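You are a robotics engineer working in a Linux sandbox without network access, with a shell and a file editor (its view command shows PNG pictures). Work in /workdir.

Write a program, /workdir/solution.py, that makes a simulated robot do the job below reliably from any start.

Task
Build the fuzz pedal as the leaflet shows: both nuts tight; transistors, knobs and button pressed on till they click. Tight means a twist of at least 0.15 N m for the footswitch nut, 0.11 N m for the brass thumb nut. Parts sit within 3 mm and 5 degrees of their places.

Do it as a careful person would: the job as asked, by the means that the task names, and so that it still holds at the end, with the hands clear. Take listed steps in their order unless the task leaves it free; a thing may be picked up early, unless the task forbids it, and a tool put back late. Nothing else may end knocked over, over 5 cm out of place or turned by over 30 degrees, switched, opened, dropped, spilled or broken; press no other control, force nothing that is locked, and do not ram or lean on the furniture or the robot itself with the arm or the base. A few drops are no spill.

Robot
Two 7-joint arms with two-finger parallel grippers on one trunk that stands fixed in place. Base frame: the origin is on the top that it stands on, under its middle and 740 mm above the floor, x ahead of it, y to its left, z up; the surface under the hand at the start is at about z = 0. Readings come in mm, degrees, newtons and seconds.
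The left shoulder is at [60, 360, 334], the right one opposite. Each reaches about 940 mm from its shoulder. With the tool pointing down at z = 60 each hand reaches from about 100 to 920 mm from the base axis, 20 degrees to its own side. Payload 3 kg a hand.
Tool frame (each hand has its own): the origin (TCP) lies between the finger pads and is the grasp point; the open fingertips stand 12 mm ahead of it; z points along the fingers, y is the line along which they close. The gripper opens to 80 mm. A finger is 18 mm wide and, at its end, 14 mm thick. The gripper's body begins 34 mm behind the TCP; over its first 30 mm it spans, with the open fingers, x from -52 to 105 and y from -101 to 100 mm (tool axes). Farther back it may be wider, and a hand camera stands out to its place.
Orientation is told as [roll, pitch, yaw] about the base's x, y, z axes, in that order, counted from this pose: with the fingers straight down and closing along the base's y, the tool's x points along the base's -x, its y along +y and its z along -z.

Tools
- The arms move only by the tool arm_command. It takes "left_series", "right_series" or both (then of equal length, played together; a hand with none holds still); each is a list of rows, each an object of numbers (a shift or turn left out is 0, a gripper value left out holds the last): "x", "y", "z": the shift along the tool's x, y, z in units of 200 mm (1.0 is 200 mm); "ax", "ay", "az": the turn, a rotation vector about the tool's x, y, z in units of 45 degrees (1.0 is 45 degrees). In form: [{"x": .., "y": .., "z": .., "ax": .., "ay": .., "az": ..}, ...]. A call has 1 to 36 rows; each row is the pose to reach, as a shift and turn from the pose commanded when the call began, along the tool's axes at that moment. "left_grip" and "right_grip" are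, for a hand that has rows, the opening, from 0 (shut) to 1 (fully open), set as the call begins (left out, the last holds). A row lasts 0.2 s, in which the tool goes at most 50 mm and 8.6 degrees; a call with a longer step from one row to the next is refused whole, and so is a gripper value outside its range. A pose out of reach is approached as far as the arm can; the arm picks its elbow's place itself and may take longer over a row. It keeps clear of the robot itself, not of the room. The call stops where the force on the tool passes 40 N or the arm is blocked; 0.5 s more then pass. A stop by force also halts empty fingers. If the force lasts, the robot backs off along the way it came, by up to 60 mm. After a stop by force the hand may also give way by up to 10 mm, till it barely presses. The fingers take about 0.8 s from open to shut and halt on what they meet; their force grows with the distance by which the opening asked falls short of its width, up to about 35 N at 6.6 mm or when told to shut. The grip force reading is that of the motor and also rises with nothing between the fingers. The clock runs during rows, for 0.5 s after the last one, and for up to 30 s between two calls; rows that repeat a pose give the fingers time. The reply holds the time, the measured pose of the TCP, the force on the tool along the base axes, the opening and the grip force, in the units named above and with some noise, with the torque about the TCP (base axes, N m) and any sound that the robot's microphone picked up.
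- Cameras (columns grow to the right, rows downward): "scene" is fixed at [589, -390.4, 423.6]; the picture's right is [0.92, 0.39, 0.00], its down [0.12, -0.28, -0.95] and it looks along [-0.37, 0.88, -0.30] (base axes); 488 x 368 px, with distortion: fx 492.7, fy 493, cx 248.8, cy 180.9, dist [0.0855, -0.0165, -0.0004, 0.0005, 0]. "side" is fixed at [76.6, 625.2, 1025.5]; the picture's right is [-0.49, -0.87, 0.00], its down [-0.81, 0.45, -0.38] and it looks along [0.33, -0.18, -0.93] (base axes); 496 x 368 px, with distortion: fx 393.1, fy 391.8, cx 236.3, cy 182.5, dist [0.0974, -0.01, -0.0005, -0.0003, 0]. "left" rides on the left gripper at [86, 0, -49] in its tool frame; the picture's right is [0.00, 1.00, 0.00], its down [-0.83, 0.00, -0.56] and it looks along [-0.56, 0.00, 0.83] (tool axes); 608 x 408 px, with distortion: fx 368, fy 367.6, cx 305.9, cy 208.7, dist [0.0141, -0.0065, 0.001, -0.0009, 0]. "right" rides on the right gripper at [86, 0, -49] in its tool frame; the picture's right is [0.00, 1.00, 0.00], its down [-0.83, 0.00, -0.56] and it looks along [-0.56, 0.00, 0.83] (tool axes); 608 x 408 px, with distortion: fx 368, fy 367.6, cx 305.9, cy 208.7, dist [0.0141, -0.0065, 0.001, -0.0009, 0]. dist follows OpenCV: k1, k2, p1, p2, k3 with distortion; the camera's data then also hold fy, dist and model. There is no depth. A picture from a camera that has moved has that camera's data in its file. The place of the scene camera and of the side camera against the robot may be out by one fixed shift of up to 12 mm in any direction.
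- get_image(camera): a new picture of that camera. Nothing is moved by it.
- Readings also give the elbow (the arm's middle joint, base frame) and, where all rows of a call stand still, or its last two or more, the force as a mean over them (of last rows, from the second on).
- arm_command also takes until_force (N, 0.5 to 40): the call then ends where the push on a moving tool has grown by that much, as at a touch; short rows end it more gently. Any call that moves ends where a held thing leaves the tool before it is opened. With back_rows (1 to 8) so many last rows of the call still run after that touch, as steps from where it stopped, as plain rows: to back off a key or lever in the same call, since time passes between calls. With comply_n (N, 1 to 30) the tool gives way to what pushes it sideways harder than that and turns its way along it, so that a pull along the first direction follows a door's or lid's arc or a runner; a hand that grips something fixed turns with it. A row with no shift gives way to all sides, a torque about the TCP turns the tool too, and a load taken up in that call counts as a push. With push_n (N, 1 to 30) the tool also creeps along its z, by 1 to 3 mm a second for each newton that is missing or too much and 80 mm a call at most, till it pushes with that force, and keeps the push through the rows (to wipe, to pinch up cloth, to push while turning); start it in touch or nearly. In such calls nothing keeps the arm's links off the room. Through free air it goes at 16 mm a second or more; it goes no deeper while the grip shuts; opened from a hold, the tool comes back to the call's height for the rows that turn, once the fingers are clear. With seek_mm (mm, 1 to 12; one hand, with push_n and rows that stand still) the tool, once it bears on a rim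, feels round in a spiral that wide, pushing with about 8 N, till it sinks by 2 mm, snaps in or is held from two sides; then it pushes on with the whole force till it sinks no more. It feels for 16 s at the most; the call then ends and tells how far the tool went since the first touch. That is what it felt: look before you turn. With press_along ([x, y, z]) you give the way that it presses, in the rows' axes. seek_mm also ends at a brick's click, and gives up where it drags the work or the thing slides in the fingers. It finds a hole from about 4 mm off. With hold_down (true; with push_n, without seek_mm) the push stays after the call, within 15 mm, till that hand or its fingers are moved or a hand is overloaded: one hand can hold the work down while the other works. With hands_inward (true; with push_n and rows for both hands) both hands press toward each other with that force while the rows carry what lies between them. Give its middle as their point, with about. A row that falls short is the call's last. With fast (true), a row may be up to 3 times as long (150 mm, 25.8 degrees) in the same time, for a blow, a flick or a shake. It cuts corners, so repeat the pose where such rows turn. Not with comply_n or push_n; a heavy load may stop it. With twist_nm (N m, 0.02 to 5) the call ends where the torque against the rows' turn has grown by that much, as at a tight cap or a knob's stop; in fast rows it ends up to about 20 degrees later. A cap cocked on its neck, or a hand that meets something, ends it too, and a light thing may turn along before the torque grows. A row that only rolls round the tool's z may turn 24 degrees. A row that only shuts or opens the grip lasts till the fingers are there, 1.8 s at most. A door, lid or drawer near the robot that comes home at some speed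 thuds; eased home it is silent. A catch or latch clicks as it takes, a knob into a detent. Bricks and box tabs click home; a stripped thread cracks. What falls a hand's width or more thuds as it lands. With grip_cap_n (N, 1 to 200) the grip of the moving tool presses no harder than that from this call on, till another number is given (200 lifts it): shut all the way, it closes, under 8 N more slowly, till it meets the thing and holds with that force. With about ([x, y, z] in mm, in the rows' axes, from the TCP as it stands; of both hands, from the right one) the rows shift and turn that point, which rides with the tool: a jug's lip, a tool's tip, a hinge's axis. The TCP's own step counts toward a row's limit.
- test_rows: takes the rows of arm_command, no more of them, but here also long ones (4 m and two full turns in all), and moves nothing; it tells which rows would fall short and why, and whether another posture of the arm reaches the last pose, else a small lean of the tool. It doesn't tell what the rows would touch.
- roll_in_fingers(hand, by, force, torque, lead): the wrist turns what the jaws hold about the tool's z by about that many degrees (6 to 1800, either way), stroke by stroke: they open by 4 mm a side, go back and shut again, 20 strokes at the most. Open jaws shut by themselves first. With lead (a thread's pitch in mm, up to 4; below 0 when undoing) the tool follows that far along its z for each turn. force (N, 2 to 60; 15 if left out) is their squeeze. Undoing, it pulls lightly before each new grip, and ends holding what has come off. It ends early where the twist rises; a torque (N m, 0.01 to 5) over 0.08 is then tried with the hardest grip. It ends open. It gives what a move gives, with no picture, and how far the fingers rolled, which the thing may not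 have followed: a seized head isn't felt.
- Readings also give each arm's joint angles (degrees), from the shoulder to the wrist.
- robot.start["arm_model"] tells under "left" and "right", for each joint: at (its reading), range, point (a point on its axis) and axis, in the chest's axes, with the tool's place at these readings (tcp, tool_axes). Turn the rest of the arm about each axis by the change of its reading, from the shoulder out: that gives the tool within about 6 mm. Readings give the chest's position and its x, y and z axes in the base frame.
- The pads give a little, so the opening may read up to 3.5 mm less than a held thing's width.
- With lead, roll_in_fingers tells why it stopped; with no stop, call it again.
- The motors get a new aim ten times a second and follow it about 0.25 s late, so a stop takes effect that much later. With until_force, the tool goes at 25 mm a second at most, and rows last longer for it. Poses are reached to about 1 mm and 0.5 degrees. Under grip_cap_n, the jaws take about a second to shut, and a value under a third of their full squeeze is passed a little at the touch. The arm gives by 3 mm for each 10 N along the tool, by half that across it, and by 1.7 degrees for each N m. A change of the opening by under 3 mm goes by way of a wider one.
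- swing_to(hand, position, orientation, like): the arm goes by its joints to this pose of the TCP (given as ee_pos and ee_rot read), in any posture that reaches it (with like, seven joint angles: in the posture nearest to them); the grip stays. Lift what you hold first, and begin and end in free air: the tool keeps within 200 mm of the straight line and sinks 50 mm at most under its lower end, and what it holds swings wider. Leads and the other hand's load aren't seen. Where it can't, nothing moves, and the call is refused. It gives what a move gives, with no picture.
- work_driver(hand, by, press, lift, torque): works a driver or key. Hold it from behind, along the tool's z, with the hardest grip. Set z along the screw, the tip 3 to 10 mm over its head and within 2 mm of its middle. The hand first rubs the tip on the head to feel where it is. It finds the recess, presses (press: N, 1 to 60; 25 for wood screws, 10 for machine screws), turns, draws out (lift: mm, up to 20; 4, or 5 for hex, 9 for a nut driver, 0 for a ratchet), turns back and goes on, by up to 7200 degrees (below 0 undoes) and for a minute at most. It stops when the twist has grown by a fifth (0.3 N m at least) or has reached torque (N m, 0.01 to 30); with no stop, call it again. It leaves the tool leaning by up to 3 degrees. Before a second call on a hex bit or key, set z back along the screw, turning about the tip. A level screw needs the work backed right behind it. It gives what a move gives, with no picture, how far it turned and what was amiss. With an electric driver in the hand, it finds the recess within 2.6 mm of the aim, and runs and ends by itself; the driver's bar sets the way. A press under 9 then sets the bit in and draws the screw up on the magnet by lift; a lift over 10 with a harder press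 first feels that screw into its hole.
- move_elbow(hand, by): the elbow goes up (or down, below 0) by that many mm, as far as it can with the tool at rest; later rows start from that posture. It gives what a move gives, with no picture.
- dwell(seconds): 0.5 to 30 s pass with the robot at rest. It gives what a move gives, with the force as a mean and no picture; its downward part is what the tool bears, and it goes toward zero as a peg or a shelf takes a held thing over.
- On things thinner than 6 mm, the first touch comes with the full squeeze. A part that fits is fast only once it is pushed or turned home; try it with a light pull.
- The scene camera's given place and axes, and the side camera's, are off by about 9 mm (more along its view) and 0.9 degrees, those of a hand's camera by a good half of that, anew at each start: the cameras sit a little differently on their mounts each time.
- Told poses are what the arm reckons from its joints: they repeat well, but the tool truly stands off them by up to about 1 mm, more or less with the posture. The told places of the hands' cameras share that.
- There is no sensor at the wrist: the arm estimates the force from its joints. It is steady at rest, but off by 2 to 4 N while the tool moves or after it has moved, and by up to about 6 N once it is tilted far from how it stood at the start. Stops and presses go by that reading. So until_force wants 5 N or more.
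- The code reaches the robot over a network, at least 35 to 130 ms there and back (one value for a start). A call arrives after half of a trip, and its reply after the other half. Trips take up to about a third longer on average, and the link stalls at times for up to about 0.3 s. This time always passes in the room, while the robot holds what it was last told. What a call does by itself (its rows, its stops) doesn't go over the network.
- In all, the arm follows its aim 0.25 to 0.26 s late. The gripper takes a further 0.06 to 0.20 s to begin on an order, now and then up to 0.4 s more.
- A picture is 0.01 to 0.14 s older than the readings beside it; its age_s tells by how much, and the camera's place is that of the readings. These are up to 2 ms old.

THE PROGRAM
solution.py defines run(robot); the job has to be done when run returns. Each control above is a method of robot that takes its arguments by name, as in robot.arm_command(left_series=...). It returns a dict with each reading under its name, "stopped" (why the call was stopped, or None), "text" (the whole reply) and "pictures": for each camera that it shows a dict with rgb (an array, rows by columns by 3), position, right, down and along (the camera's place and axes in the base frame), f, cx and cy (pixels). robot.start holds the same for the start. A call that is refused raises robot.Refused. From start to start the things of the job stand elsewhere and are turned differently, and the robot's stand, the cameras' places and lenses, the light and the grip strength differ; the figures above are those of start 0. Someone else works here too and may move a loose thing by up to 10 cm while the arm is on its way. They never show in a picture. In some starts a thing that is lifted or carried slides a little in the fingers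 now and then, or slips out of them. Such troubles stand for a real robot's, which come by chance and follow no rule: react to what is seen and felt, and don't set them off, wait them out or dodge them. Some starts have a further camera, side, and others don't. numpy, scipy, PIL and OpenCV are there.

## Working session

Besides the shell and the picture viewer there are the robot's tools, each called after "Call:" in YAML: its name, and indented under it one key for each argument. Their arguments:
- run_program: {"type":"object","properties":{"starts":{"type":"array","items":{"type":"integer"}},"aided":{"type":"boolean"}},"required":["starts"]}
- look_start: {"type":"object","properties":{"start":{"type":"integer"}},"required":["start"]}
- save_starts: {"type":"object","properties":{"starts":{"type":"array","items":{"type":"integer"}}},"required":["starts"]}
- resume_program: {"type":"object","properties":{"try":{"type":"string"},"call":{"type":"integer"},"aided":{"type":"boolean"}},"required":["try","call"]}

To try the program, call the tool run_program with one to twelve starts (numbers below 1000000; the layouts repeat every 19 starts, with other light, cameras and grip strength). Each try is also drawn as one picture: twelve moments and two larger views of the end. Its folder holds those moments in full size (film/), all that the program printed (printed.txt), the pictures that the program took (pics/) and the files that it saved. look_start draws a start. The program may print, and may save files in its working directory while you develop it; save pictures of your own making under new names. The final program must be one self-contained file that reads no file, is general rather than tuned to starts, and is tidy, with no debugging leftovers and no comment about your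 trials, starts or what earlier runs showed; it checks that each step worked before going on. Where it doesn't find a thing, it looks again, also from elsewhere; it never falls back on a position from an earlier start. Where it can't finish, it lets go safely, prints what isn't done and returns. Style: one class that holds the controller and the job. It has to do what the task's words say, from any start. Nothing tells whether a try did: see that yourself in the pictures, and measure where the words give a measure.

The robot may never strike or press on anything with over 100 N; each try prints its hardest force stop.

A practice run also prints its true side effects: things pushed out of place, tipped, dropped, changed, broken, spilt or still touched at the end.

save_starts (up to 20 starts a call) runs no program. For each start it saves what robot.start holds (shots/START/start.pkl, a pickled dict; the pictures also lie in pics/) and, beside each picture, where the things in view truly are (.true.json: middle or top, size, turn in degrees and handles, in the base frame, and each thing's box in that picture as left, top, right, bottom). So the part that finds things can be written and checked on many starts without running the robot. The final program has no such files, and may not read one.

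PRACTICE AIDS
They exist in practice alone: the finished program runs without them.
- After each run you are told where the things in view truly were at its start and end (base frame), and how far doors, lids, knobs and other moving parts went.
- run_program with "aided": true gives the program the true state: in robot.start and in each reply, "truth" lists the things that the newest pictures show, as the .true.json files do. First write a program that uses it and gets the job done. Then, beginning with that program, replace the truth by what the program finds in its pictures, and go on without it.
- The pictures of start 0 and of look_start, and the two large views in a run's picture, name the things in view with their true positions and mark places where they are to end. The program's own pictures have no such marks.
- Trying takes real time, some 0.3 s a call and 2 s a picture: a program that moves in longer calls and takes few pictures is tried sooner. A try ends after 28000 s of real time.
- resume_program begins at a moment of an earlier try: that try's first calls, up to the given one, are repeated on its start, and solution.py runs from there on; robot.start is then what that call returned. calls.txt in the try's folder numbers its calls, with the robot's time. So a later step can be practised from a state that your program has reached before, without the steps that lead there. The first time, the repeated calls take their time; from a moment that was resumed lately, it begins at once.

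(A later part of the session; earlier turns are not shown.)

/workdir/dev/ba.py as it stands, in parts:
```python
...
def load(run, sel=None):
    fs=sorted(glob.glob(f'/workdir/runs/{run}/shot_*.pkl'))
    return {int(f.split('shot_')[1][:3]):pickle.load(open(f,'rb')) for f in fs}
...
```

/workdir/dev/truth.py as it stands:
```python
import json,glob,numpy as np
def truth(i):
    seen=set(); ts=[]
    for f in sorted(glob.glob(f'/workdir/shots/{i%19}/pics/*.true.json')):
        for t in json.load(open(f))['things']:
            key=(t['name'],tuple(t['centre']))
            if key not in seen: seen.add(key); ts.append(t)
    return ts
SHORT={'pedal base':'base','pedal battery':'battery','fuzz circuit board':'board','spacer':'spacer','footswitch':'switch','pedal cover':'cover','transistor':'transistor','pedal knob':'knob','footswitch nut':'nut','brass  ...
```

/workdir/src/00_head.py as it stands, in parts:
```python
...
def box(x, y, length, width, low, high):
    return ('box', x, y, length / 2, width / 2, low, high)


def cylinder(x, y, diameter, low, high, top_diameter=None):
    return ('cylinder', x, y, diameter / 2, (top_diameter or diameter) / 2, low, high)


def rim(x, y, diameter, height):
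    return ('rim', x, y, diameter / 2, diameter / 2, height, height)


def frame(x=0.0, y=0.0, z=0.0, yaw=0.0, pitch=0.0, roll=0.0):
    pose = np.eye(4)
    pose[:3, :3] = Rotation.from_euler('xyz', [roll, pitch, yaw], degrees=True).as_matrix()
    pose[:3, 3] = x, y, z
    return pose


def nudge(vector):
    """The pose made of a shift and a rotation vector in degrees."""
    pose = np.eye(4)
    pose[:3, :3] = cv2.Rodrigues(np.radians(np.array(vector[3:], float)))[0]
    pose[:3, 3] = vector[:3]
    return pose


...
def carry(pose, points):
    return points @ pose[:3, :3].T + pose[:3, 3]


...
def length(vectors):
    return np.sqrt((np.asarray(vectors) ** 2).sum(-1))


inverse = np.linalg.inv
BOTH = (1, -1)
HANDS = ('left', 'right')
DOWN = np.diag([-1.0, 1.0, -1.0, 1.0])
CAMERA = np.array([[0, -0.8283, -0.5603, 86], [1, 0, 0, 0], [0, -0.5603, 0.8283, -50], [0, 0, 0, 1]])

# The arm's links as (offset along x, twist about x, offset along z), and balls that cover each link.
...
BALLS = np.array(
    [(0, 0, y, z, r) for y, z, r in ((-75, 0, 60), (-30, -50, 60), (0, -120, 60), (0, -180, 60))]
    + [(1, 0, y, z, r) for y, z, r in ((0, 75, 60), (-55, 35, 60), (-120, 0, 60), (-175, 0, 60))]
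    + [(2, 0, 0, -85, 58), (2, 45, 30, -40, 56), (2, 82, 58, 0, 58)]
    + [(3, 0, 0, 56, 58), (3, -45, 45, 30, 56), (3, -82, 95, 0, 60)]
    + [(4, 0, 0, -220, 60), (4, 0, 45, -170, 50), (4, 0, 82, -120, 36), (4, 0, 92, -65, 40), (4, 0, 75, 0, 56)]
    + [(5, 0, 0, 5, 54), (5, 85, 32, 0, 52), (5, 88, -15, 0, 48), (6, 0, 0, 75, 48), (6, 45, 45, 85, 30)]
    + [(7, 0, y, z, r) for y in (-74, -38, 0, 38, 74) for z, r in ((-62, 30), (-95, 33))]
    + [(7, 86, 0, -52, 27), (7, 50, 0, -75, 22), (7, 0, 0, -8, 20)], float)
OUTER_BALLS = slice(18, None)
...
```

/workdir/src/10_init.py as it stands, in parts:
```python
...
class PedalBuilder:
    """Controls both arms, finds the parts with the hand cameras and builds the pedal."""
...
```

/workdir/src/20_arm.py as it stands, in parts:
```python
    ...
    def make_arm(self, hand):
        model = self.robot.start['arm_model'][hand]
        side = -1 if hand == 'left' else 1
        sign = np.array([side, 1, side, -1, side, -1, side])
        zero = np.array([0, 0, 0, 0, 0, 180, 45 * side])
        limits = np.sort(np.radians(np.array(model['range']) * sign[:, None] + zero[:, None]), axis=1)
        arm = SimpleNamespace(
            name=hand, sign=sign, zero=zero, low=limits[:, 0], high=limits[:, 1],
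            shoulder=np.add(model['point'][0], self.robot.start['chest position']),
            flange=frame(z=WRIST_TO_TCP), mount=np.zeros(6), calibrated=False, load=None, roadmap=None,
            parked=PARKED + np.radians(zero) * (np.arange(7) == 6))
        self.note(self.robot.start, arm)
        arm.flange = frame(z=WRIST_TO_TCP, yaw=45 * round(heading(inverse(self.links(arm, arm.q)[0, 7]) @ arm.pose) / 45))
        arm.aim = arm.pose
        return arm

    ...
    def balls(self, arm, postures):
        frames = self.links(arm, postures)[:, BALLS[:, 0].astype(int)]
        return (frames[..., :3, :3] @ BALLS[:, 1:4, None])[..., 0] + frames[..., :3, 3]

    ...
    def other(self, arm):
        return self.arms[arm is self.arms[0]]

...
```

```bash
cd /workdir; cat dev/lib0.py; cat > dev/balls.py <<'EOF'
import pickle,glob,sys
exec(''.join(open(f).read() for f in sorted(glob.glob('/workdir/src/*.py'))))
class R: start=pickle.load(open('/workdir/shots/7/start.pkl','rb'))
b=PedalBuilder(R)
T=[]
for f in sorted(glob.glob('/workdir/runs/007_start7/shot_*'))[int(sys.argv[1]):int(sys.argv[2])]:
    p=pickle.load(open(f,'rb')); im=cv2.resize(p['rgb'][...,::-1].copy(),None,fx=1.5,fy=1.5); raw=im.copy()
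    A=np.array([p['right'],p['down'],p['along']]).T
    for a,q in zip(b.arms,p['q']):
        if a.name==p['cam']: continue
        X=(b.balls(a,q)[0]-p['position'])@A
        for x,r in zip(X,BALLS[:,4]):
            if x[2]>60: cv2.circle(im,(int(1.5*(p['f']*x[0]/x[2]+p['cx'])),int(1.5*(p['f']*x[1]/x[2]+p['cy']))),int(1.5*p['f']*r/x[2]),(0,255,0),1)
    t=np.zeros((612,912,3),np.uint8); t[:im.shape[0],:im.shape[1]]=im; T.append(t)
while len(T)%2: T.append(T[0]*0)
cv2.imwrite(sys.argv[3],np.vstack([np.hstack(T[i:i+2]) for i in range(0,len(T),2)]))
EOF
python3 dev/balls.py 0 6 pics/a.png; python3 dev/balls.py 6 12 pics/b.png
```

```text
import numpy as np, cv2, time, pickle, os, sys
from scipy.spatial.transform import Rotation as Rot
np.set_printoptions(suppress=True, precision=2, linewidth=200)
R0 = np.diag([-1., 1., -1.])
def rot(rpy): return Rot.from_euler('xyz', rpy, degrees=True).as_matrix() @ R0
def rpy(R): return Rot.from_matrix(R @ R0.T).as_euler('xyz', degrees=True)
CAM_T = np.array([86., 0, -49])
CAM_R = np.array([[0, 1, 0], [-0.829, 0, -0.559], [-0.559, 0, 0.829]]).T
class Arm:
    def __init__(s, robot, hand='left'):
        s.r = robot; s.h = hand; s.last = robot.start; s.sync(); s.n = 0
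    def sync(s):
        s.p = np.array(s.last[s.h + '_ee_pos'], float); s.R = rot(s.last[s.h + '_ee_rot'])
    def rows(s, poses):
        out = []
        for p, R in poses:
            d = s.R.T @ (p - s.p) / 200; a = Rot.from_matrix(s.R.T @ R).as_rotvec(degrees=True) / 45
            out.append(dict(zip(('x', 'y', 'z', 'ax', 'ay', 'az'), map(float, np.r_[d, a]))))
        return out
    def go(s, p=None, R=None, step=40, grip=None, still=0, **kw):
        p = s.p if p is None else np.array(p, float); R = s.R if R is None else R
        rv = Rot.from_matrix(s.R.T @ R).as_rotvec()
        n = max(1, int(np.ceil(max(np.linalg.norm(p - s.p) / step, np.degrees(np.linalg.norm(rv)) / 8))))
        poses = [(s.p + (p - s.p) * k / n, s.R @ Rot.from_rotvec(rv * k / n).as_matrix()) for k in range(1, n + 1)] + [(p, R)] * still
        while poses:
            part, poses = poses[:36], poses[36:]
            a = {s.h + '_series': s.rows(part)}
            if grip is not None: a[s.h + '_grip'] = grip
            s.last = s.r.arm_command(**a, **kw)
            if s.last['stopped']:
                print('STOP', s.last['stopped']); s.sync(); break
            s.p, s.R = part[-1]
        return s.last
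    def shot(s, name=None, cam=None):
        cam = cam or s.h
        r = s.r.get_image(camera=cam); pic = r['pictures'][cam]
        d = dict(pic); d['reply'] = {k: v for k, v in r.items() if k != 'pictures'}; d['last'] = {k: v for k, v in s.last.items() if k != 'pictures'}
        pickle.dump(d, open(f'shot_{s.n:03d}_{name}.pkl', 'wb')); s.n += 1
        return pic
    def cam_to(s, c, R, **kw):
        return s.go(np.array(c) - R @ CAM_T, R, **kw)
```

View /workdir/pics/a.png

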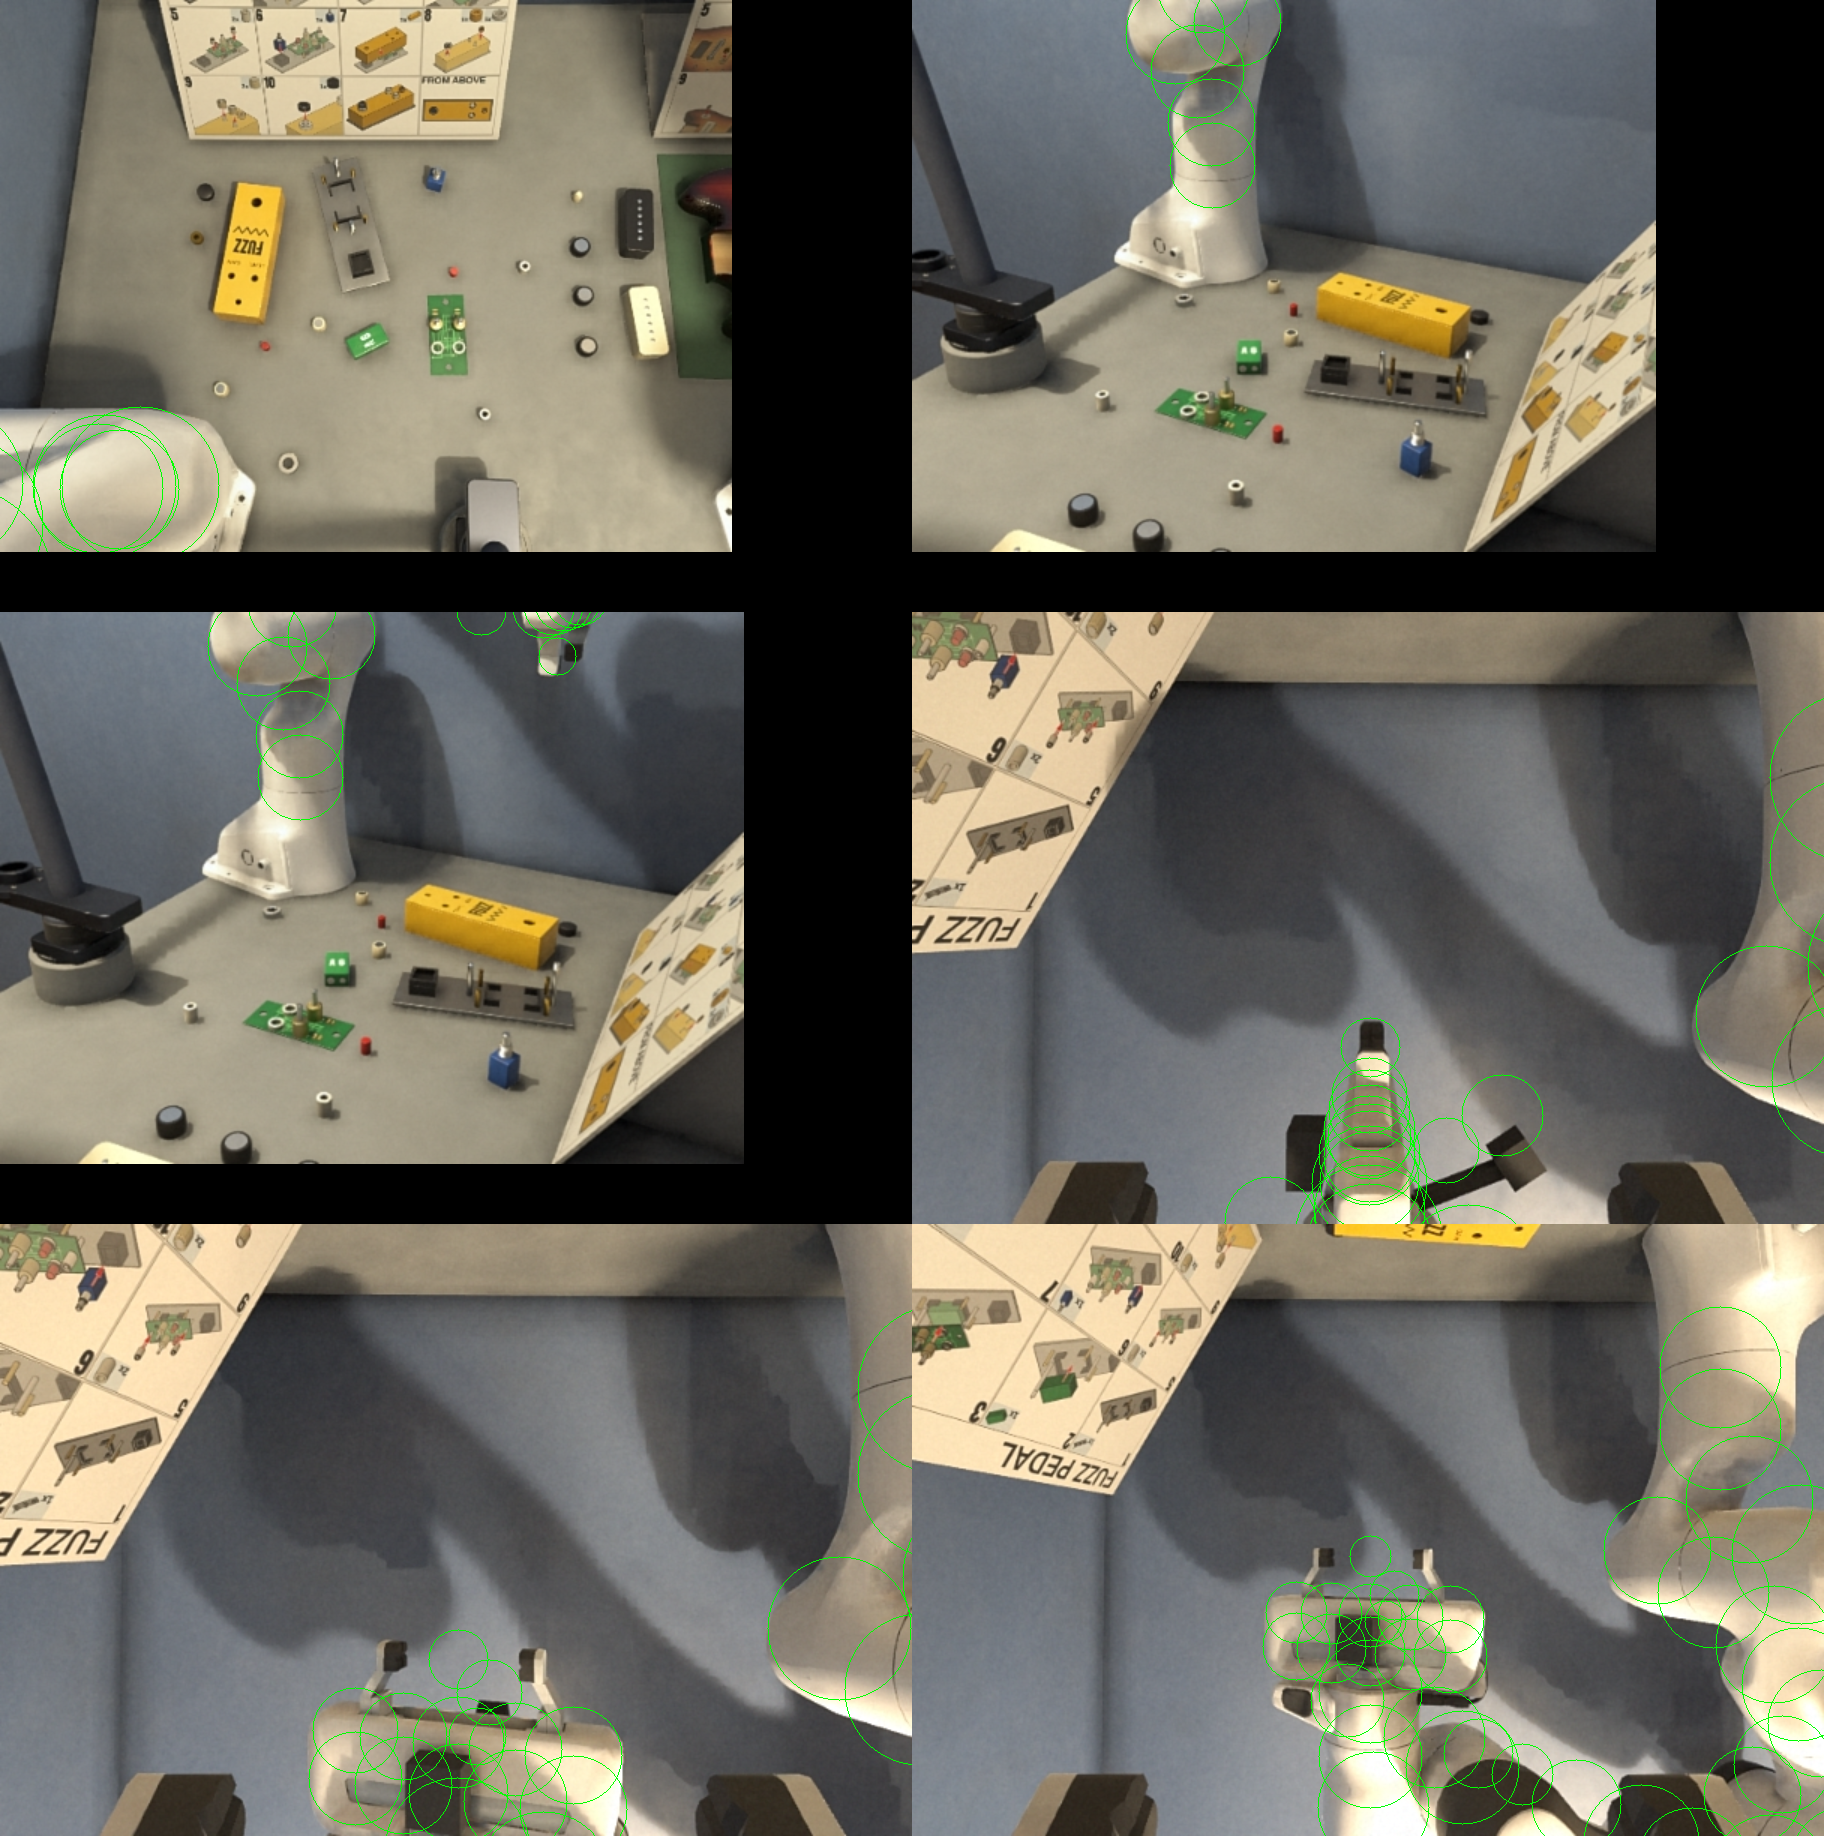

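View /workdir/pics/b.png

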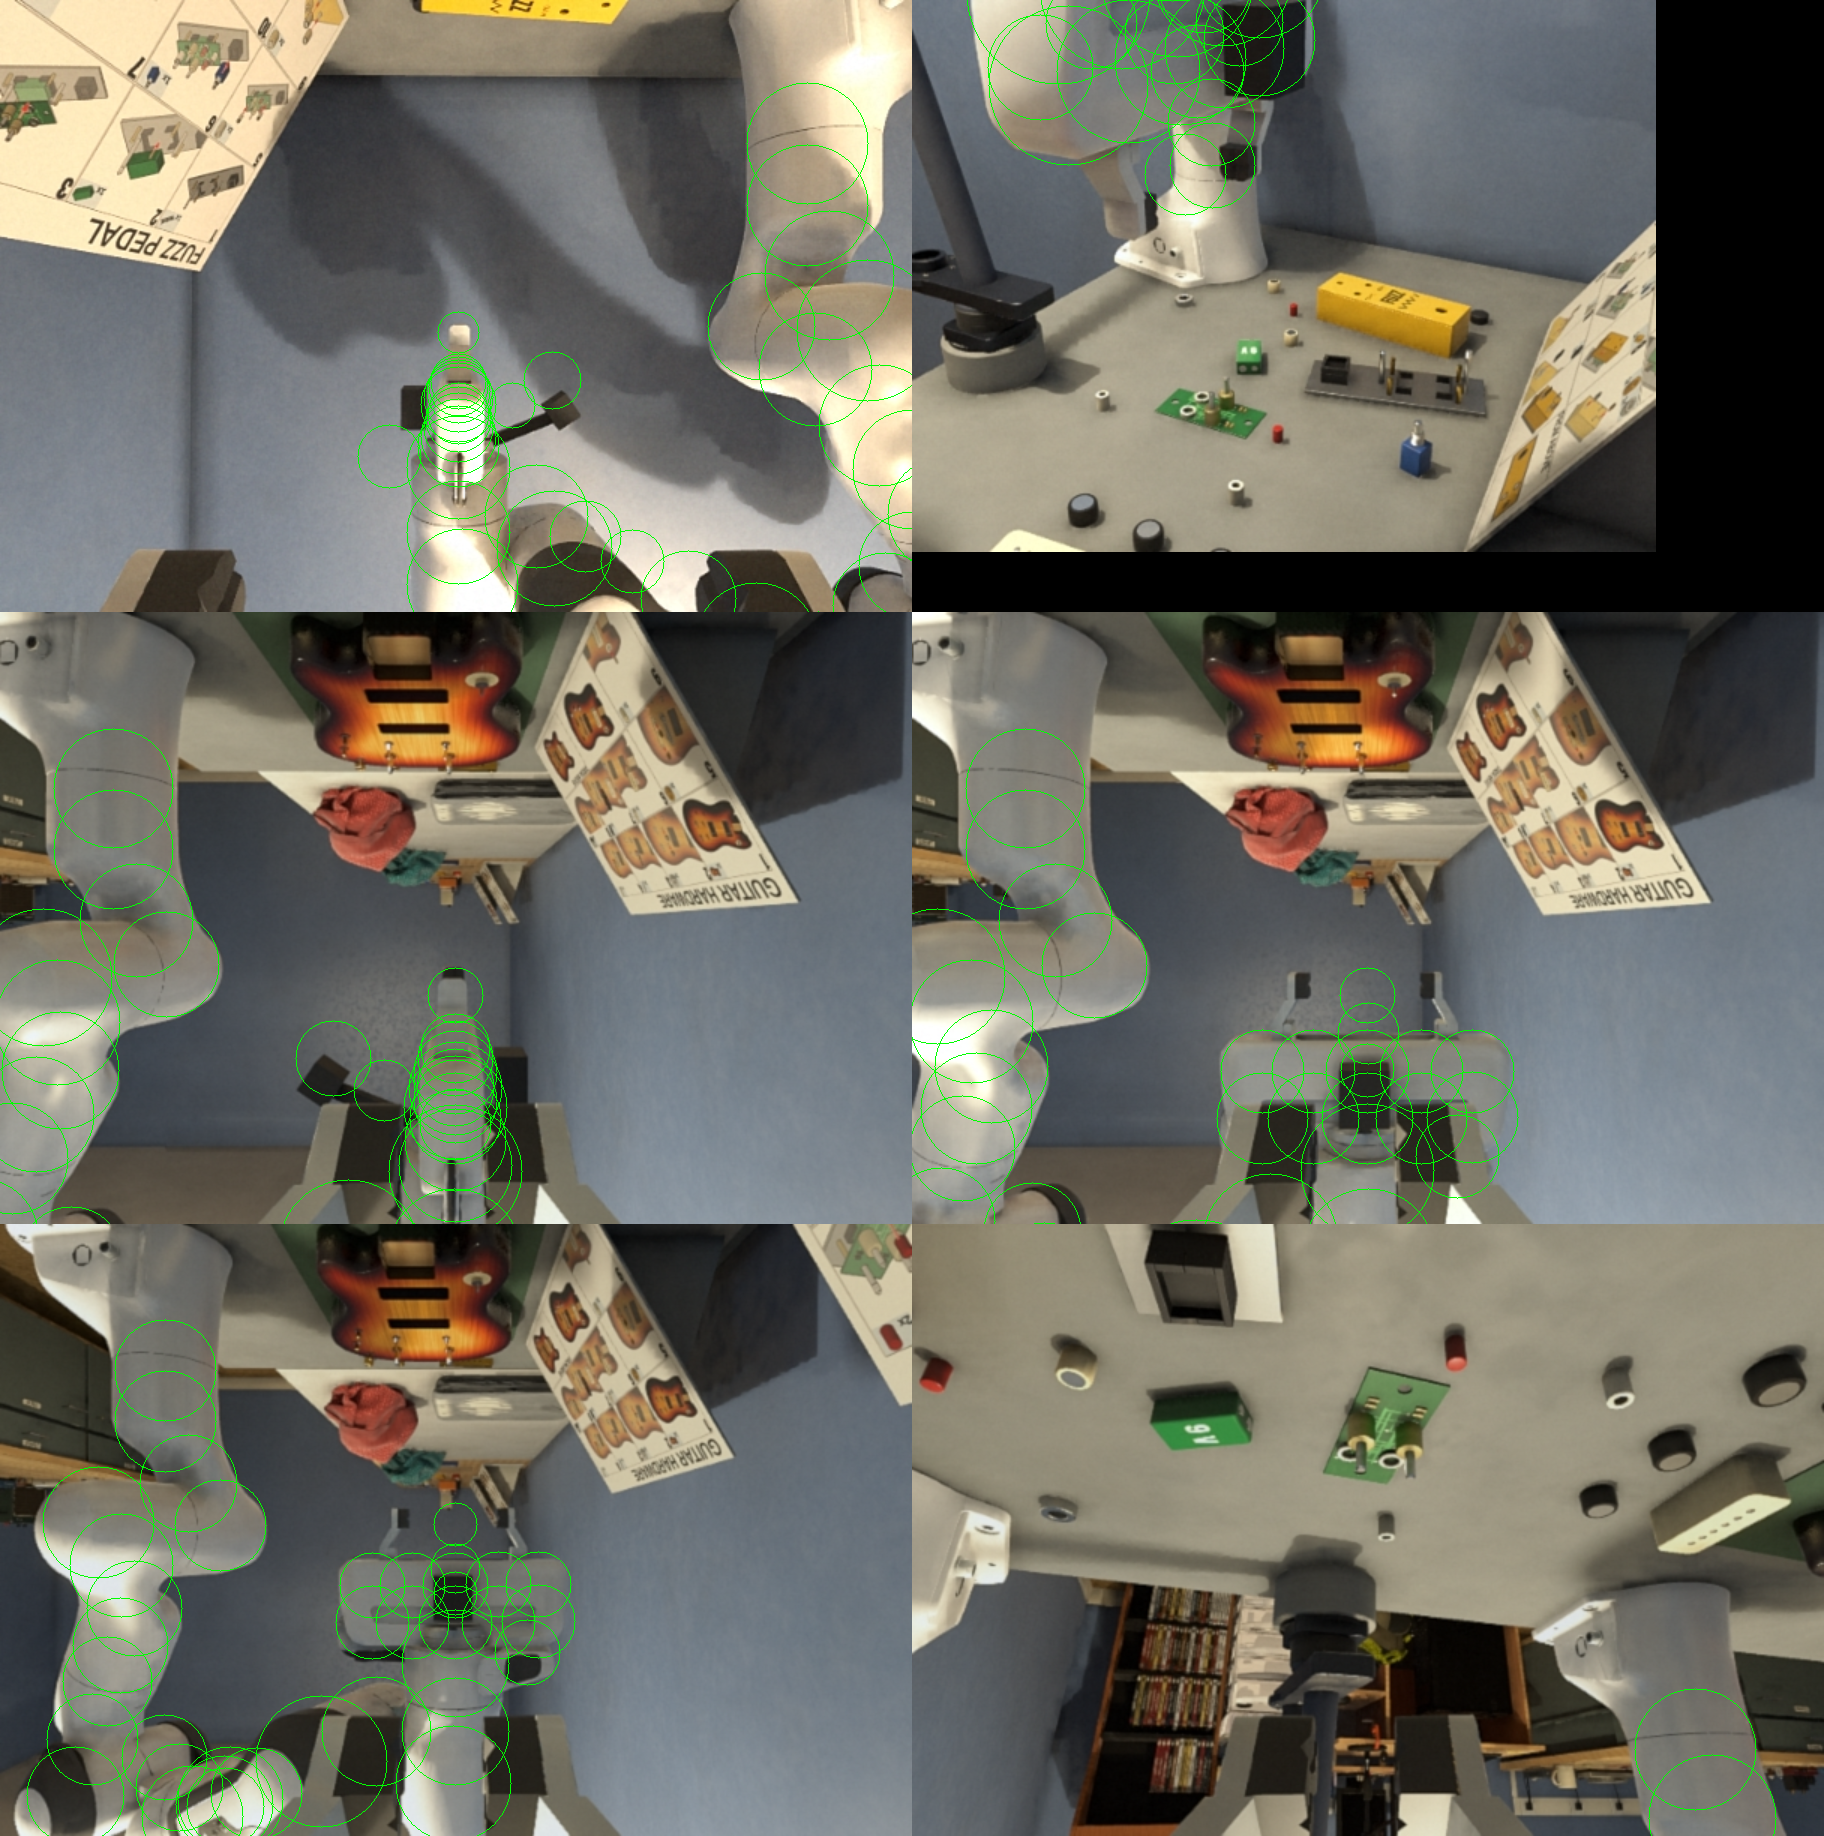

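```bash
cd /workdir; python3 - <<'EOF'
import re
s=open('src/00_head.py').read()
s=s.replace("(6, 0, 0, 75, 48), (6, 45, 45, 85, 30)]","(6, 0, 0, 75, 48)]")
s=s.replace("+ [(7, 86, 0, -52, 27), (7, 50, 0, -75, 22), (7, 0, 0, -8, 20)], float)",
"+ [(7, 0, 64, -122, 30), (7, 0, -64, -122, 30), (7, -28, 0, -62, 30), (7, -28, 0, -92, 30)]\n    + [(7, 90, 0, -65, 25), (7, 50, 0, -82, 20), (7, 0, 0, -8, 20)], float)")
s=s.replace("CAMERA = np.array([[0, -0.8283, -0.5603, 86], [1, 0, 0, 0], [0, -0.5603, 0.8283, -50], [0, 0, 0, 1]])\n","")
s+='''
SHAPES = {
    'base': [box(0, 0, 180, 64, 2.5, 6), box(-62, 0, 27.8, 27.8, 6, 24.7), box(-62, 0, 21.6, 21.6, 24.7, 24.7),
             cylinder(-14, 0, 6, 6, 43), cylinder(70, 0, 6, 6, 55.8)]
    + [cylinder(x, 20 * side, 5, 6, 26) for x in (-4, 64) for side in BOTH]
    + [box(30 + 26.6 * end, 0, 2.8, 33.6, 6, 13.7) for end in BOTH]
    + [box(30 + 20.1 * end, 15.4 * side, 15.8, 2.8, 6, 13.7) for end in BOTH for side in BOTH],
    'battery': [box(0, 0, 48, 26.5, 0, 17.5)],
    'board': [box(0, 0, 103, 46, 0, 1.65), rim(-41.5, 0, 7.8, 1.65), rim(42.5, 0, 7.8, 1.65)]
    + [solid for side in BOTH for solid in (
        cylinder(-17.5, 13.5 * side, 16, 1.65, 6.1), rim(-17.5, 13.5 * side, 10.45, 6.1),
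        cylinder(10.5, 14.5 * side, 15.8, 1.65, 18.15), cylinder(10.5, 14.5 * side, 6, 18.15, 34.8))],
    'transistor': [cylinder(0, 0, 9.6, 0, 14.5)],
    'spacer': [cylinder(0, 0, 13, 0, 16.7), rim(0, 0, 7.1, 16.7)],
    'footswitch': [box(0, 0, 19.8, 19.8, 0, 26.7), cylinder(0, 0, 11.8, 26.7, 39), cylinder(0, 0, 8, 39, 49.3)],
    'cover': [box(0, 0, 172, 56, 0, 43), rim(-62, 0, 13.4, 43), rim(70, 0, 7.5, 43),
              rim(38, 14.5, 8.75, 43), rim(38, -14.5, 8.75, 43)],
    'thumb nut': [cylinder(0, 0, 16, 0, 10.3), rim(0, 0, 6.7, 10.3)],
    'footswitch nut': [cylinder(0, 0, 24, 0, 9), rim(0, 0, 12.6, 9)],
    'knob': [cylinder(0, 0, 17, 0, 14.7, 14.6), rim(0, 0, 11, 14.7)],
    'button': [cylinder(0, 0, 22, 0, 10)],
    'guitar knob': [cylinder(0, 0, 25, 0, 14, 21), rim(0, 0, 17, 15)],
    'guitar switch tip': [cylinder(0, 0, 11, 0, 16, 9)],
}
'''
open('src/00_head.py','w').write(s)
s=open('src/20_arm.py').read()
s=s.replace("mount=np.zeros(6), calibrated","calibrated")
s=s.replace("        arm.aim = arm.pose\n        return arm","""        picture = self.robot.start['pictures'][hand]
        camera = frame(*picture['position'])
        camera[:3, :3] = Rotation.from_matrix(np.c_[picture['right'], picture['down'], picture['along']]).as_matrix()
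        arm.aim, arm.camera = arm.pose, inverse(arm.pose) @ camera
        return arm""")
open('src/20_arm.py','w').write(s)
EOF
cat > src/30_see.py <<'EOF'

    # ---------------------------------------------------------------- seeing

    def look(self, arm):
        picture = self.robot.get_image(camera=arm.name)['pictures'][arm.name]
        return self.make_view(arm, picture)

    @staticmethod
    def make_view(arm, picture):
        rgb = cv2.GaussianBlur(np.asarray(picture['rgb'], np.float32), (0, 0), 0.6)
        fingers = [box(0, side * (arm.gap / 2 + 8), 20, 17, -40, 13) for side in BOTH]
        screens = [(fingers, np.eye(4))] + ([(SHAPES[arm.load.kind], arm.load.grip)] if arm.load else [])
        return SimpleNamespace(
            arm=arm, tool=arm.pose, rgb=rgb, screens=screens, load=arm.load, lines=None,
            focal=np.array([picture['f'], picture.get('fy', picture['f'])]),
            centre=np.array([picture['cx'], picture['cy']]), bend=picture.get('dist', np.zeros(5)))

    @staticmethod
    def project(view, points):
        local = carry(inverse(view.tool @ view.arm.camera), points)
        flat = local[..., :2] / np.maximum(local[..., 2:], 1)
        square = (flat ** 2).sum(-1, keepdims=True).clip(0, 2)
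        k1, k2, p1, p2 = view.bend[:4]
        skew = np.array([p2, p1])
        flat = flat * (1 + k1 * square + k2 * square ** 2 + 2 * (flat @ skew)[..., None]) + square * skew
        return flat * view.focal + view.centre

    @staticmethod
    def framed(view, pixels, border=5):
        return ((pixels > border) & (pixels < np.array(view.rgb.shape[1::-1]) - border - 1)).all(-1)

    @staticmethod
    def sample(view, pixels, image=None):
        grid = pixels.reshape(len(pixels), -1, 2).astype(np.float32)
        values = cv2.remap(view.rgb if image is None else image, grid, None, cv2.INTER_LINEAR)
        return values.reshape(*pixels.shape[:-1], -1)

    @staticmethod
    def edges(solids, eye=(300.0, 0.0, 300.0), step=1.2):
        """Points on the edges of the solids and on their outlines as seen from the eye, and their directions."""
        points, directions = [], []

        def line(start, end):
            span = np.subtract(end, start)
            size = length(span)
            count = int(np.ceil(size / step / (1 + size / 80)))
            points.append(start + span * ((np.arange(count) + 0.5) / max(count, 1))[:, None])
            directions.append(np.tile(span / max(size, 1e-6), (count, 1)))

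        for form, x, y, a, b, low, high in solids:
            if form == 'box':
                ring = [(x - a, y - b), (x + a, y - b), (x + a, y + b), (x - a, y + b)]
                for corner, before in zip(ring, ring[-1:] + ring):
                    line((*corner, low), (*corner, high))
                    for z in {low, high}:
                        line((*corner, z), (*before, z))
                continue
            turn = np.linspace(0, 2 * np.pi, max(12, int(2 * np.pi * a / step)), endpoint=False)
            for z, radius in {(low, a), (high, b)}:
                points.append(np.c_[x + radius * np.cos(turn), y + radius * np.sin(turn), z + 0 * turn])
                directions.append(np.c_[-np.sin(turn), np.cos(turn), 0 * turn])
            toward = np.arctan2(eye[1] - y, eye[0] - x)
            aside = np.arccos(a / max(a, np.hypot(eye[0] - x, eye[1] - y)))
            for angle in (toward - aside, toward + aside):
                c, s = np.cos(angle), np.sin(angle)
                line((x + a * c, y + a * s, low), (x + b * c, y + b * s, high))
        return np.vstack(points), np.vstack(directions)

    @staticmethod
    def hidden(points, eye, solids, grow=-0.1):
        """Which points have one of the solids between them and the eye."""
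        rays = eye - points
        rays[np.abs(rays) < 1e-9] = 1e-9
        covered = np.zeros(len(points), bool)
        for form, x, y, a, b, low, high in solids:
            if low == high:
                continue
            if form == 'cylinder':
                a = b = min(a, b)
            one = (np.array([x - a - grow, y - b - grow, low - 0.01]) - points) / rays
            two = (np.array([x + a + grow, y + b + grow, high + grow]) - points) / rays
            enter, leave = np.minimum(one, two), np.maximum(one, two)
            if form == 'cylinder':
                off = points[:, :2] - (x, y)
                square, mixed = (rays[:, :2] ** 2).sum(1), (off * rays[:, :2]).sum(1)
                root = np.sqrt(np.maximum(mixed ** 2 - square * ((off ** 2).sum(1) - (a + grow) ** 2), 0))
                enter[:, :2], leave[:, :2] = ((-mixed - root) / square)[:, None], ((root - mixed) / square)[:, None]
            covered |= np.maximum(enter.max(1), 0) < np.minimum(leave.min(1), 1)
        return covered

    def in_sight(self, view, points, thing=None):
        """Which points are in the picture and not behind the fingers, their load or a known thing."""
        eye = (view.tool @ view.arm.camera)[:3, 3]
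        seen = self.framed(view, self.project(view, points))
        screens = [(solids, view.tool @ pose) for solids, pose in view.screens[:1 if thing is view.load else 2]]
        screens += [(SHAPES[other.kind], other.pose) for other in self.things
                    if other is not thing and other is not view.load and other.pose is not None
                    and length(other.pose[:3, 3] - points.mean(0)) < 200]
        for solids, pose in screens:
            into = inverse(pose)
            seen &= ~self.hidden(carry(into, points), carry(into, eye), solids, 0.3)
        return seen

    def outline(self, view, thing, pose=None, step=1.2):
        """The thing's edge points that show in the picture: in its own frame, as pixels, and their normals."""
        pose = thing.pose if pose is None else pose
        eye = (inverse(pose) @ view.tool @ view.arm.camera)[:3, 3]
        points, directions = self.edges(SHAPES[thing.kind], eye, step)
        seen = ~self.hidden(points, eye, SHAPES[thing.kind]) & self.in_sight(view, carry(pose, points), thing)
        pixels = self.project(view, carry(pose, points[seen]))
        along = self.project(view, carry(pose, points[seen] + 0.05 * directions[seen])) - pixels
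        return points[seen], pixels, along[:, ::-1] * (-1, 1) / (length(along)[:, None] + 1e-9)

    def nearest_edges(self, view, pixels, normals, reach):
        """How far along its normal each pixel is from an edge in the picture, and how clear that edge is."""
        steps = np.arange(-reach - 1, reach + 1.01, 0.5)
        colours = self.sample(view, pixels[:, None] + steps[:, None] * normals[:, None])
        slope = length(colours[:, 2:] - colours[:, :-2])
        contrast = slope / (colours[:, 1:-1].mean(2) + 25)
        peaks = (slope[:, 1:-1] >= slope[:, :-2]) & (slope[:, 1:-1] > slope[:, 2:])
        merit = peaks * np.minimum(contrast[:, 1:-1], 0.3) * np.exp(-1.5 * (steps[2:-2] / reach) ** 2)
        rows, best = np.arange(len(pixels)), merit.argmax(1) + 1
        before, peak, after = slope[rows, best - 1], slope[rows, best], slope[rows, best + 1]
        misses = steps[best + 1] + 0.25 * (before - after) / np.minimum(before - 2 * peak + after, -1e-6)
        return misses, np.clip((contrast[rows, best] - 0.03) / 0.1, 0, 1) * peaks.any(1)

    def fit(self, things, views, spread, camera_spread=FIXED, reaches=(4, 2.5, 1.5, 1.5)):
        """Shift the things, and the camera on its mount, till their edges lie on those of the pictures.

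        The spreads say how far each may be off along and about its axes. Gives the share of edge
        points that were found, and their number.
        """
        arm = views[0].arm
        stiffness = 2 / (np.r_[np.tile(spread, len(things)), camera_spread] + 1e-4) ** 2
        total = np.zeros(len(stiffness))
        for reach in reaches:
            blocks = []
            for number, thing in enumerate(things):
                for view in views:
                    points, pixels, normals = self.outline(view, thing)
                    if len(points) < 4:
                        continue
                    into = inverse(view.tool @ arm.camera) @ thing.pose
                    local = carry(into, points)
                    pull = np.c_[normals, -(normals * local[:, :2]).sum(1) / local[:, 2]] * view.focal[0] / local[:, 2:]
                    rates = np.zeros((len(points), len(total)))
                    own = pull @ into[:3, :3]
                    rates[:, 6 * number:6 * number + 6] = np.c_[own, np.radians(np.cross(points, own))]
                    rates[:, -6:] = -np.c_[pull, np.radians(np.cross(local, pull))]
                    blocks.append((rates, *self.nearest_edges(view, pixels, normals, reach)))
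            if not blocks:
                return 0.0, 0
            rates, misses, clear = map(np.concatenate, zip(*blocks))
            change = np.zeros(len(total))
            for _ in range(8):
                weighted = rates.T * (clear / (1 + ((misses - rates @ change) / (reach / 3.5)) ** 2) ** 2)
                change = np.linalg.solve(weighted @ rates + np.diag(stiffness), weighted @ misses - stiffness * total)
            total += change
            for thing, own in zip(things, change.reshape(-1, 6)):
                thing.pose = thing.pose @ nudge(own)
            arm.camera = arm.camera @ nudge(change[-6:])
        return np.mean(np.minimum(2 * clear, 1) * (np.abs(misses - rates @ change) < 0.9)), len(misses)

    @staticmethod
    def line_maps(view):
        """For eight directions and three tolerances, how clearly an edge with that normal is near each pixel."""
        if view.lines is None:
            level = cv2.blur(view.rgb.mean(2), (3, 3)) + 25
            across, down = (cv2.Sobel(view.rgb, -1, *order, scale=1 / 8) / level[..., None] for order in ((1, 0), (0, 1)))
            maps = []
            for angle in np.arange(8) * np.pi / 8:
                c, s = float(np.cos(angle)), float(np.sin(angle))
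                merit = np.clip((length(across * c + down * s) - 1.3 * length(down * c - across * s) - 0.015) / 0.1, 0, 1)
                maps.append([cv2.GaussianBlur(cv2.dilate(merit, np.ones((size, size))), (0, 0), 0.5 * size)
                             for size in (1, 3, 6)])
            view.lines = np.array(maps, np.float16).swapaxes(0, 1)
        return view.lines

    def match(self, view, thing, pose, shifts, tolerance):
        """How well the thing's edges fit the picture at each shift from the pose."""
        points, _, normals = self.outline(view, thing, pose, 2.5)
        if len(points) < 8:
            return np.zeros(len(shifts))
        keep = slice(None, None, len(points) // 120 + 1)
        pixels = self.project(view, carry(pose, points[keep]) + shifts[:, None])
        turn = np.round(np.arctan2(normals[keep, 1], normals[keep, 0]) * 8 / np.pi).astype(int) % 8
        inside = self.framed(view, pixels, 1)
        columns, rows = np.moveaxis(np.round(pixels).astype(int) * inside[..., None], -1, 0)
        return (self.line_maps(view)[tolerance][turn, rows, columns] * inside).mean(1, dtype=float)

    def search(self, view, thing, radius, turns=(0,)):
        """Put the thing where it fits the picture best, within the radius and among the turns."""
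        pixel = length((view.tool @ view.arm.camera - thing.pose)[:3, 3]) / view.focal[0]
        tolerance = 2 if radius > 25 * pixel else 1
        steps = np.arange(0, radius, (2 * tolerance - 0.5) * pixel)
        steps = np.r_[-steps[:0:-1], steps]
        shifts = np.array([(x, y, 0) for x in steps for y in steps if np.hypot(x, y) <= radius])
        poses = [frame(*thing.pose[:3, 3], turn) @ frame(*-thing.pose[:3, 3]) @ thing.pose for turn in turns]
        scores = np.array([self.match(view, thing, pose, shifts, tolerance) for pose in poses])
        turn, shift = np.unravel_index(scores.argmax(), scores.shape)
        thing.pose = frame(*shifts[shift]) @ poses[turn]
        return scores.max()
EOF
python3 - <<'EOF'
s=open('/workdir/src/00_head.py').read()
s=s.replace("HANDS = ('left', 'right')\n","HANDS = ('left', 'right')\nFIXED = (0, 0, 0, 0, 0, 0)\n")
open('/workdir/src/00_head.py','w').write(s)
EOF
cat > dev/off.py <<'EOF'
import pickle,glob,sys,time,json
exec(''.join(open(f).read() for f in sorted(glob.glob('/workdir/src/*.py'))))
exec(open('/workdir/dev/truth.py').read())
np.set_printoptions(suppress=True, precision=2, linewidth=200)
KIND={'pedal base':'base','pedal battery':'battery','fuzz circuit board':'board','spacer':'spacer','footswitch':'footswitch','pedal cover':'cover','transistor':'transistor','pedal knob':'knob','footswitch nut':'footswitch nut','brass thumb nut':'thumb nut','footswitch button':'button'}
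def builder(start):
    class R: pass
    R.start=pickle.load(open(f'/workdir/shots/{start%19}/start.pkl','rb'))
    return PedalBuilder(R)
def overlay(b,view,things,zoom=2,crop=None):
    im=cv2.resize(np.clip(view.raw if hasattr(view,'raw') else view.rgb,0,255).astype(np.uint8)[...,::-1].copy(),None,fx=zoom,fy=zoom,interpolation=cv2.INTER_CUBIC)
    allp=[]
    for t in things:
        P,uv,n=b.outline(view,t)
        if len(P)<2: continue
        d,w=b.nearest_edges(view,uv,n,1.5); allp.append(uv)
        for p,a,c in zip((uv+.5)*zoom-.5,d,w): cv2.circle(im,(int(round(p[0])),int(round(p[1]))),1 if zoom>1.5 else 0,(255,0,255) if c>.3 and abs(a)<.9 else (255,255,0),-1)
    if crop:
        c=(np.vstack(allp).min(0)+np.vstack(allp).max(0))/2*zoom if allp else (300*zoom,200*zoom)
        im=cv2.getRectSubPix(im,crop,(float(int(c[0]))+.5,float(int(c[1]))+.5))
    return im
def sheet(T,cols,out='/workdir/pics/s.png'):
    T=list(T)
    while len(T)%cols: T.append(T[0]*0)
    cv2.imwrite(out,np.vstack([np.hstack(T[r:r+cols]) for r in range(0,len(T),cols)]))
EOF
python3 -c "
exec(open('/workdir/dev/truth.py').read())
for t in truth(7): print(t)
"; ls runs/005_start7 | grep shot | tr '\n' ' '
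```

```text
{'name': 'pedal base', 'centre': [396.0, 163.0, 29.0], 'size': [64.0, 180.0, 57.0], 'yaw': -75.0, 'tilt': 0, 'foot_top_z': [0.0, 57.0], 'box': [-7, 10, 82, 163]}
{'name': 'pedal battery', 'centre': [237.0, 137.0, 9.0], 'size': [26.0, 48.0, 18.0], 'yaw': -152.0, 'tilt': 0, 'foot_top_z': [0.0, 18.0]}
{'name': 'fuzz circuit board', 'centre': [250.0, 36.0, 18.0], 'size': [46.0, 103.0, 36.0], 'yaw': -88.0, 'tilt': 0, 'foot_top_z': [0.0, 36.0]}
{'name': 'spacer', 'centre': [337.0, -62.0, 9.0], 'size': [13.0, 13.0, 17.0], 'yaw': -91.0, 'tilt': 0, 'foot_top_z': [0.0, 17.0]}
{'name': 'spacer', 'centre': [150.0, -6.0, 9.0], 'size': [13.0, 13.0, 17.0], 'yaw': 130.0, 'tilt': 0, 'foot_top_z': [0.0, 17.0]}
{'name': 'footswitch', 'centre': [455.0, 50.0, 25.0], 'size': [20.0, 20.0, 50.0], 'yaw': 74.0, 'tilt': 0, 'foot_top_z': [0.0, 50.0]}
{'name': 'pedal cover', 'centre': [347.0, 288.0, 22.0], 'size': [56.0, 172.0, 43.0], 'yaw': 84.0, 'tilt': 0, 'foot_top_z': [0.0, 43.0], 'box': [52, -1, 162, 124]}
{'name': 'transistor', 'centre': [229.0, 264.0, 8.0], 'size': [10.0, 10.0, 15.0], 'yaw': -97.0, 'tilt': 0, 'foot_top_z': [0.0, 15.0]}
{'name': 'pedal knob', 'centre': [258.0, 198.0, 8.0], 'size': [17.0, 17.0, 15.0], 'yaw': 38.0, 'tilt': 0, 'foot_top_z': [0.0, 15.0]}
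{'name': 'transistor', 'centre': [330.0, 28.0, 8.0], 'size': [10.0, 10.0, 15.0], 'yaw': -139.0, 'tilt': 0, 'foot_top_z': [0.0, 15.0]}
{'name': 'pedal knob', 'centre': [175.0, 314.0, 8.0], 'size': [17.0, 17.0, 15.0], 'yaw': -80.0, 'tilt': 0, 'foot_top_z': [0.0, 15.0]}
{'name': 'footswitch nut', 'centre': [89.0, 228.0, 5.0], 'size': [24.0, 24.0, 9.0], 'yaw': 80.0, 'tilt': 0, 'foot_top_z': [0.0, 9.0]}
{'name': 'brass thumb nut', 'centre': [372.0, 363.0, 6.0], 'size': [16.0, 16.0, 11.0], 'yaw': -13.0, 'tilt': 0, 'foot_top_z': [0.0, 11.0], 'box': [199, 27, 220, 48]}
{'name': 'footswitch button', 'centre': [436.0, 357.0, 6.0], 'size': [22.0, 22.0, 12.0], 'yaw': 138.0, 'tilt': 0, 'foot_top_z': [0.0, 12.0], 'box': [200, 98, 226, 124]}
{'name': 'pedal leaflet', 'centre': [613.0, 176.0, 133.0], 'size': [420.0, 193.0, 265.0], 'yaw': -89.0, 'tilt': 0, 'foot_top_z': [0.0, 265.0], 'box': [-8, 180, 263, 420]}
{'name': 'switch tip', 'centre': [436.0, -135.0, 9.0], 'size': [11.0, 11.0, 18.0], 'yaw': -90.0, 'tilt': 0, 'foot_top_z': [0.0, 18.0]}
shot_000_base.pkl shot_001_base.pkl shot_002_base.pkl shot_003_base.pkl shot_004_base.pkl shot_005_base.pkl shot_006_base.pkl shot_007_base.pkl shot_008_base.pkl shot_009_base.pkl shot_010_base.pkl shot_011_base.pkl shot_012_base.pkl shot_013_base.pkl shot_014_base.pkl shot_015_base.pkl shot_016_base.pkl shot_017_base.pkl shot_018_cover.pkl shot_019_cover.pkl shot_020_cover.pkl shot_021_cover.pkl shot_022_cover.pkl shot_023_cover.pkl shot_024_board.pkl shot_025_board.pkl shot_026_board.pkl shot_027_board.pkl shot_028_board.pkl shot_029_board.pkl shot_030_battery.pkl shot_031_battery.pkl shot_032_battery.pkl shot_033_battery.pkl shot_034_battery.pkl shot_035_battery.pkl shot_036_knob.pkl shot_037_knob.pkl shot_038_knob.pkl shot_039_knob.pkl shot_040_knob.pkl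 shot_041_knob.pkl shot_042_transistor.pkl shot_043_transistor.pkl shot_044_transistor.pkl shot_045_transistor.pkl shot_046_transistor.pkl shot_047_transistor.pkl shot_048_spacer.pkl shot_049_spacer.pkl shot_050_spacer.pkl shot_051_spacer.pkl shot_052_spacer.pkl shot_053_spacer.pkl shot_054_switch.pkl shot_055_switch.pkl shot_056_switch.pkl shot_057_switch.pkl shot_058_switch.pkl shot_059_switch.pkl shot_100_thumb.pkl shot_101_thumb.pkl shot_102_thumb.pkl shot_103_button.pkl shot_104_button.pkl shot_105_button.pkl 
```

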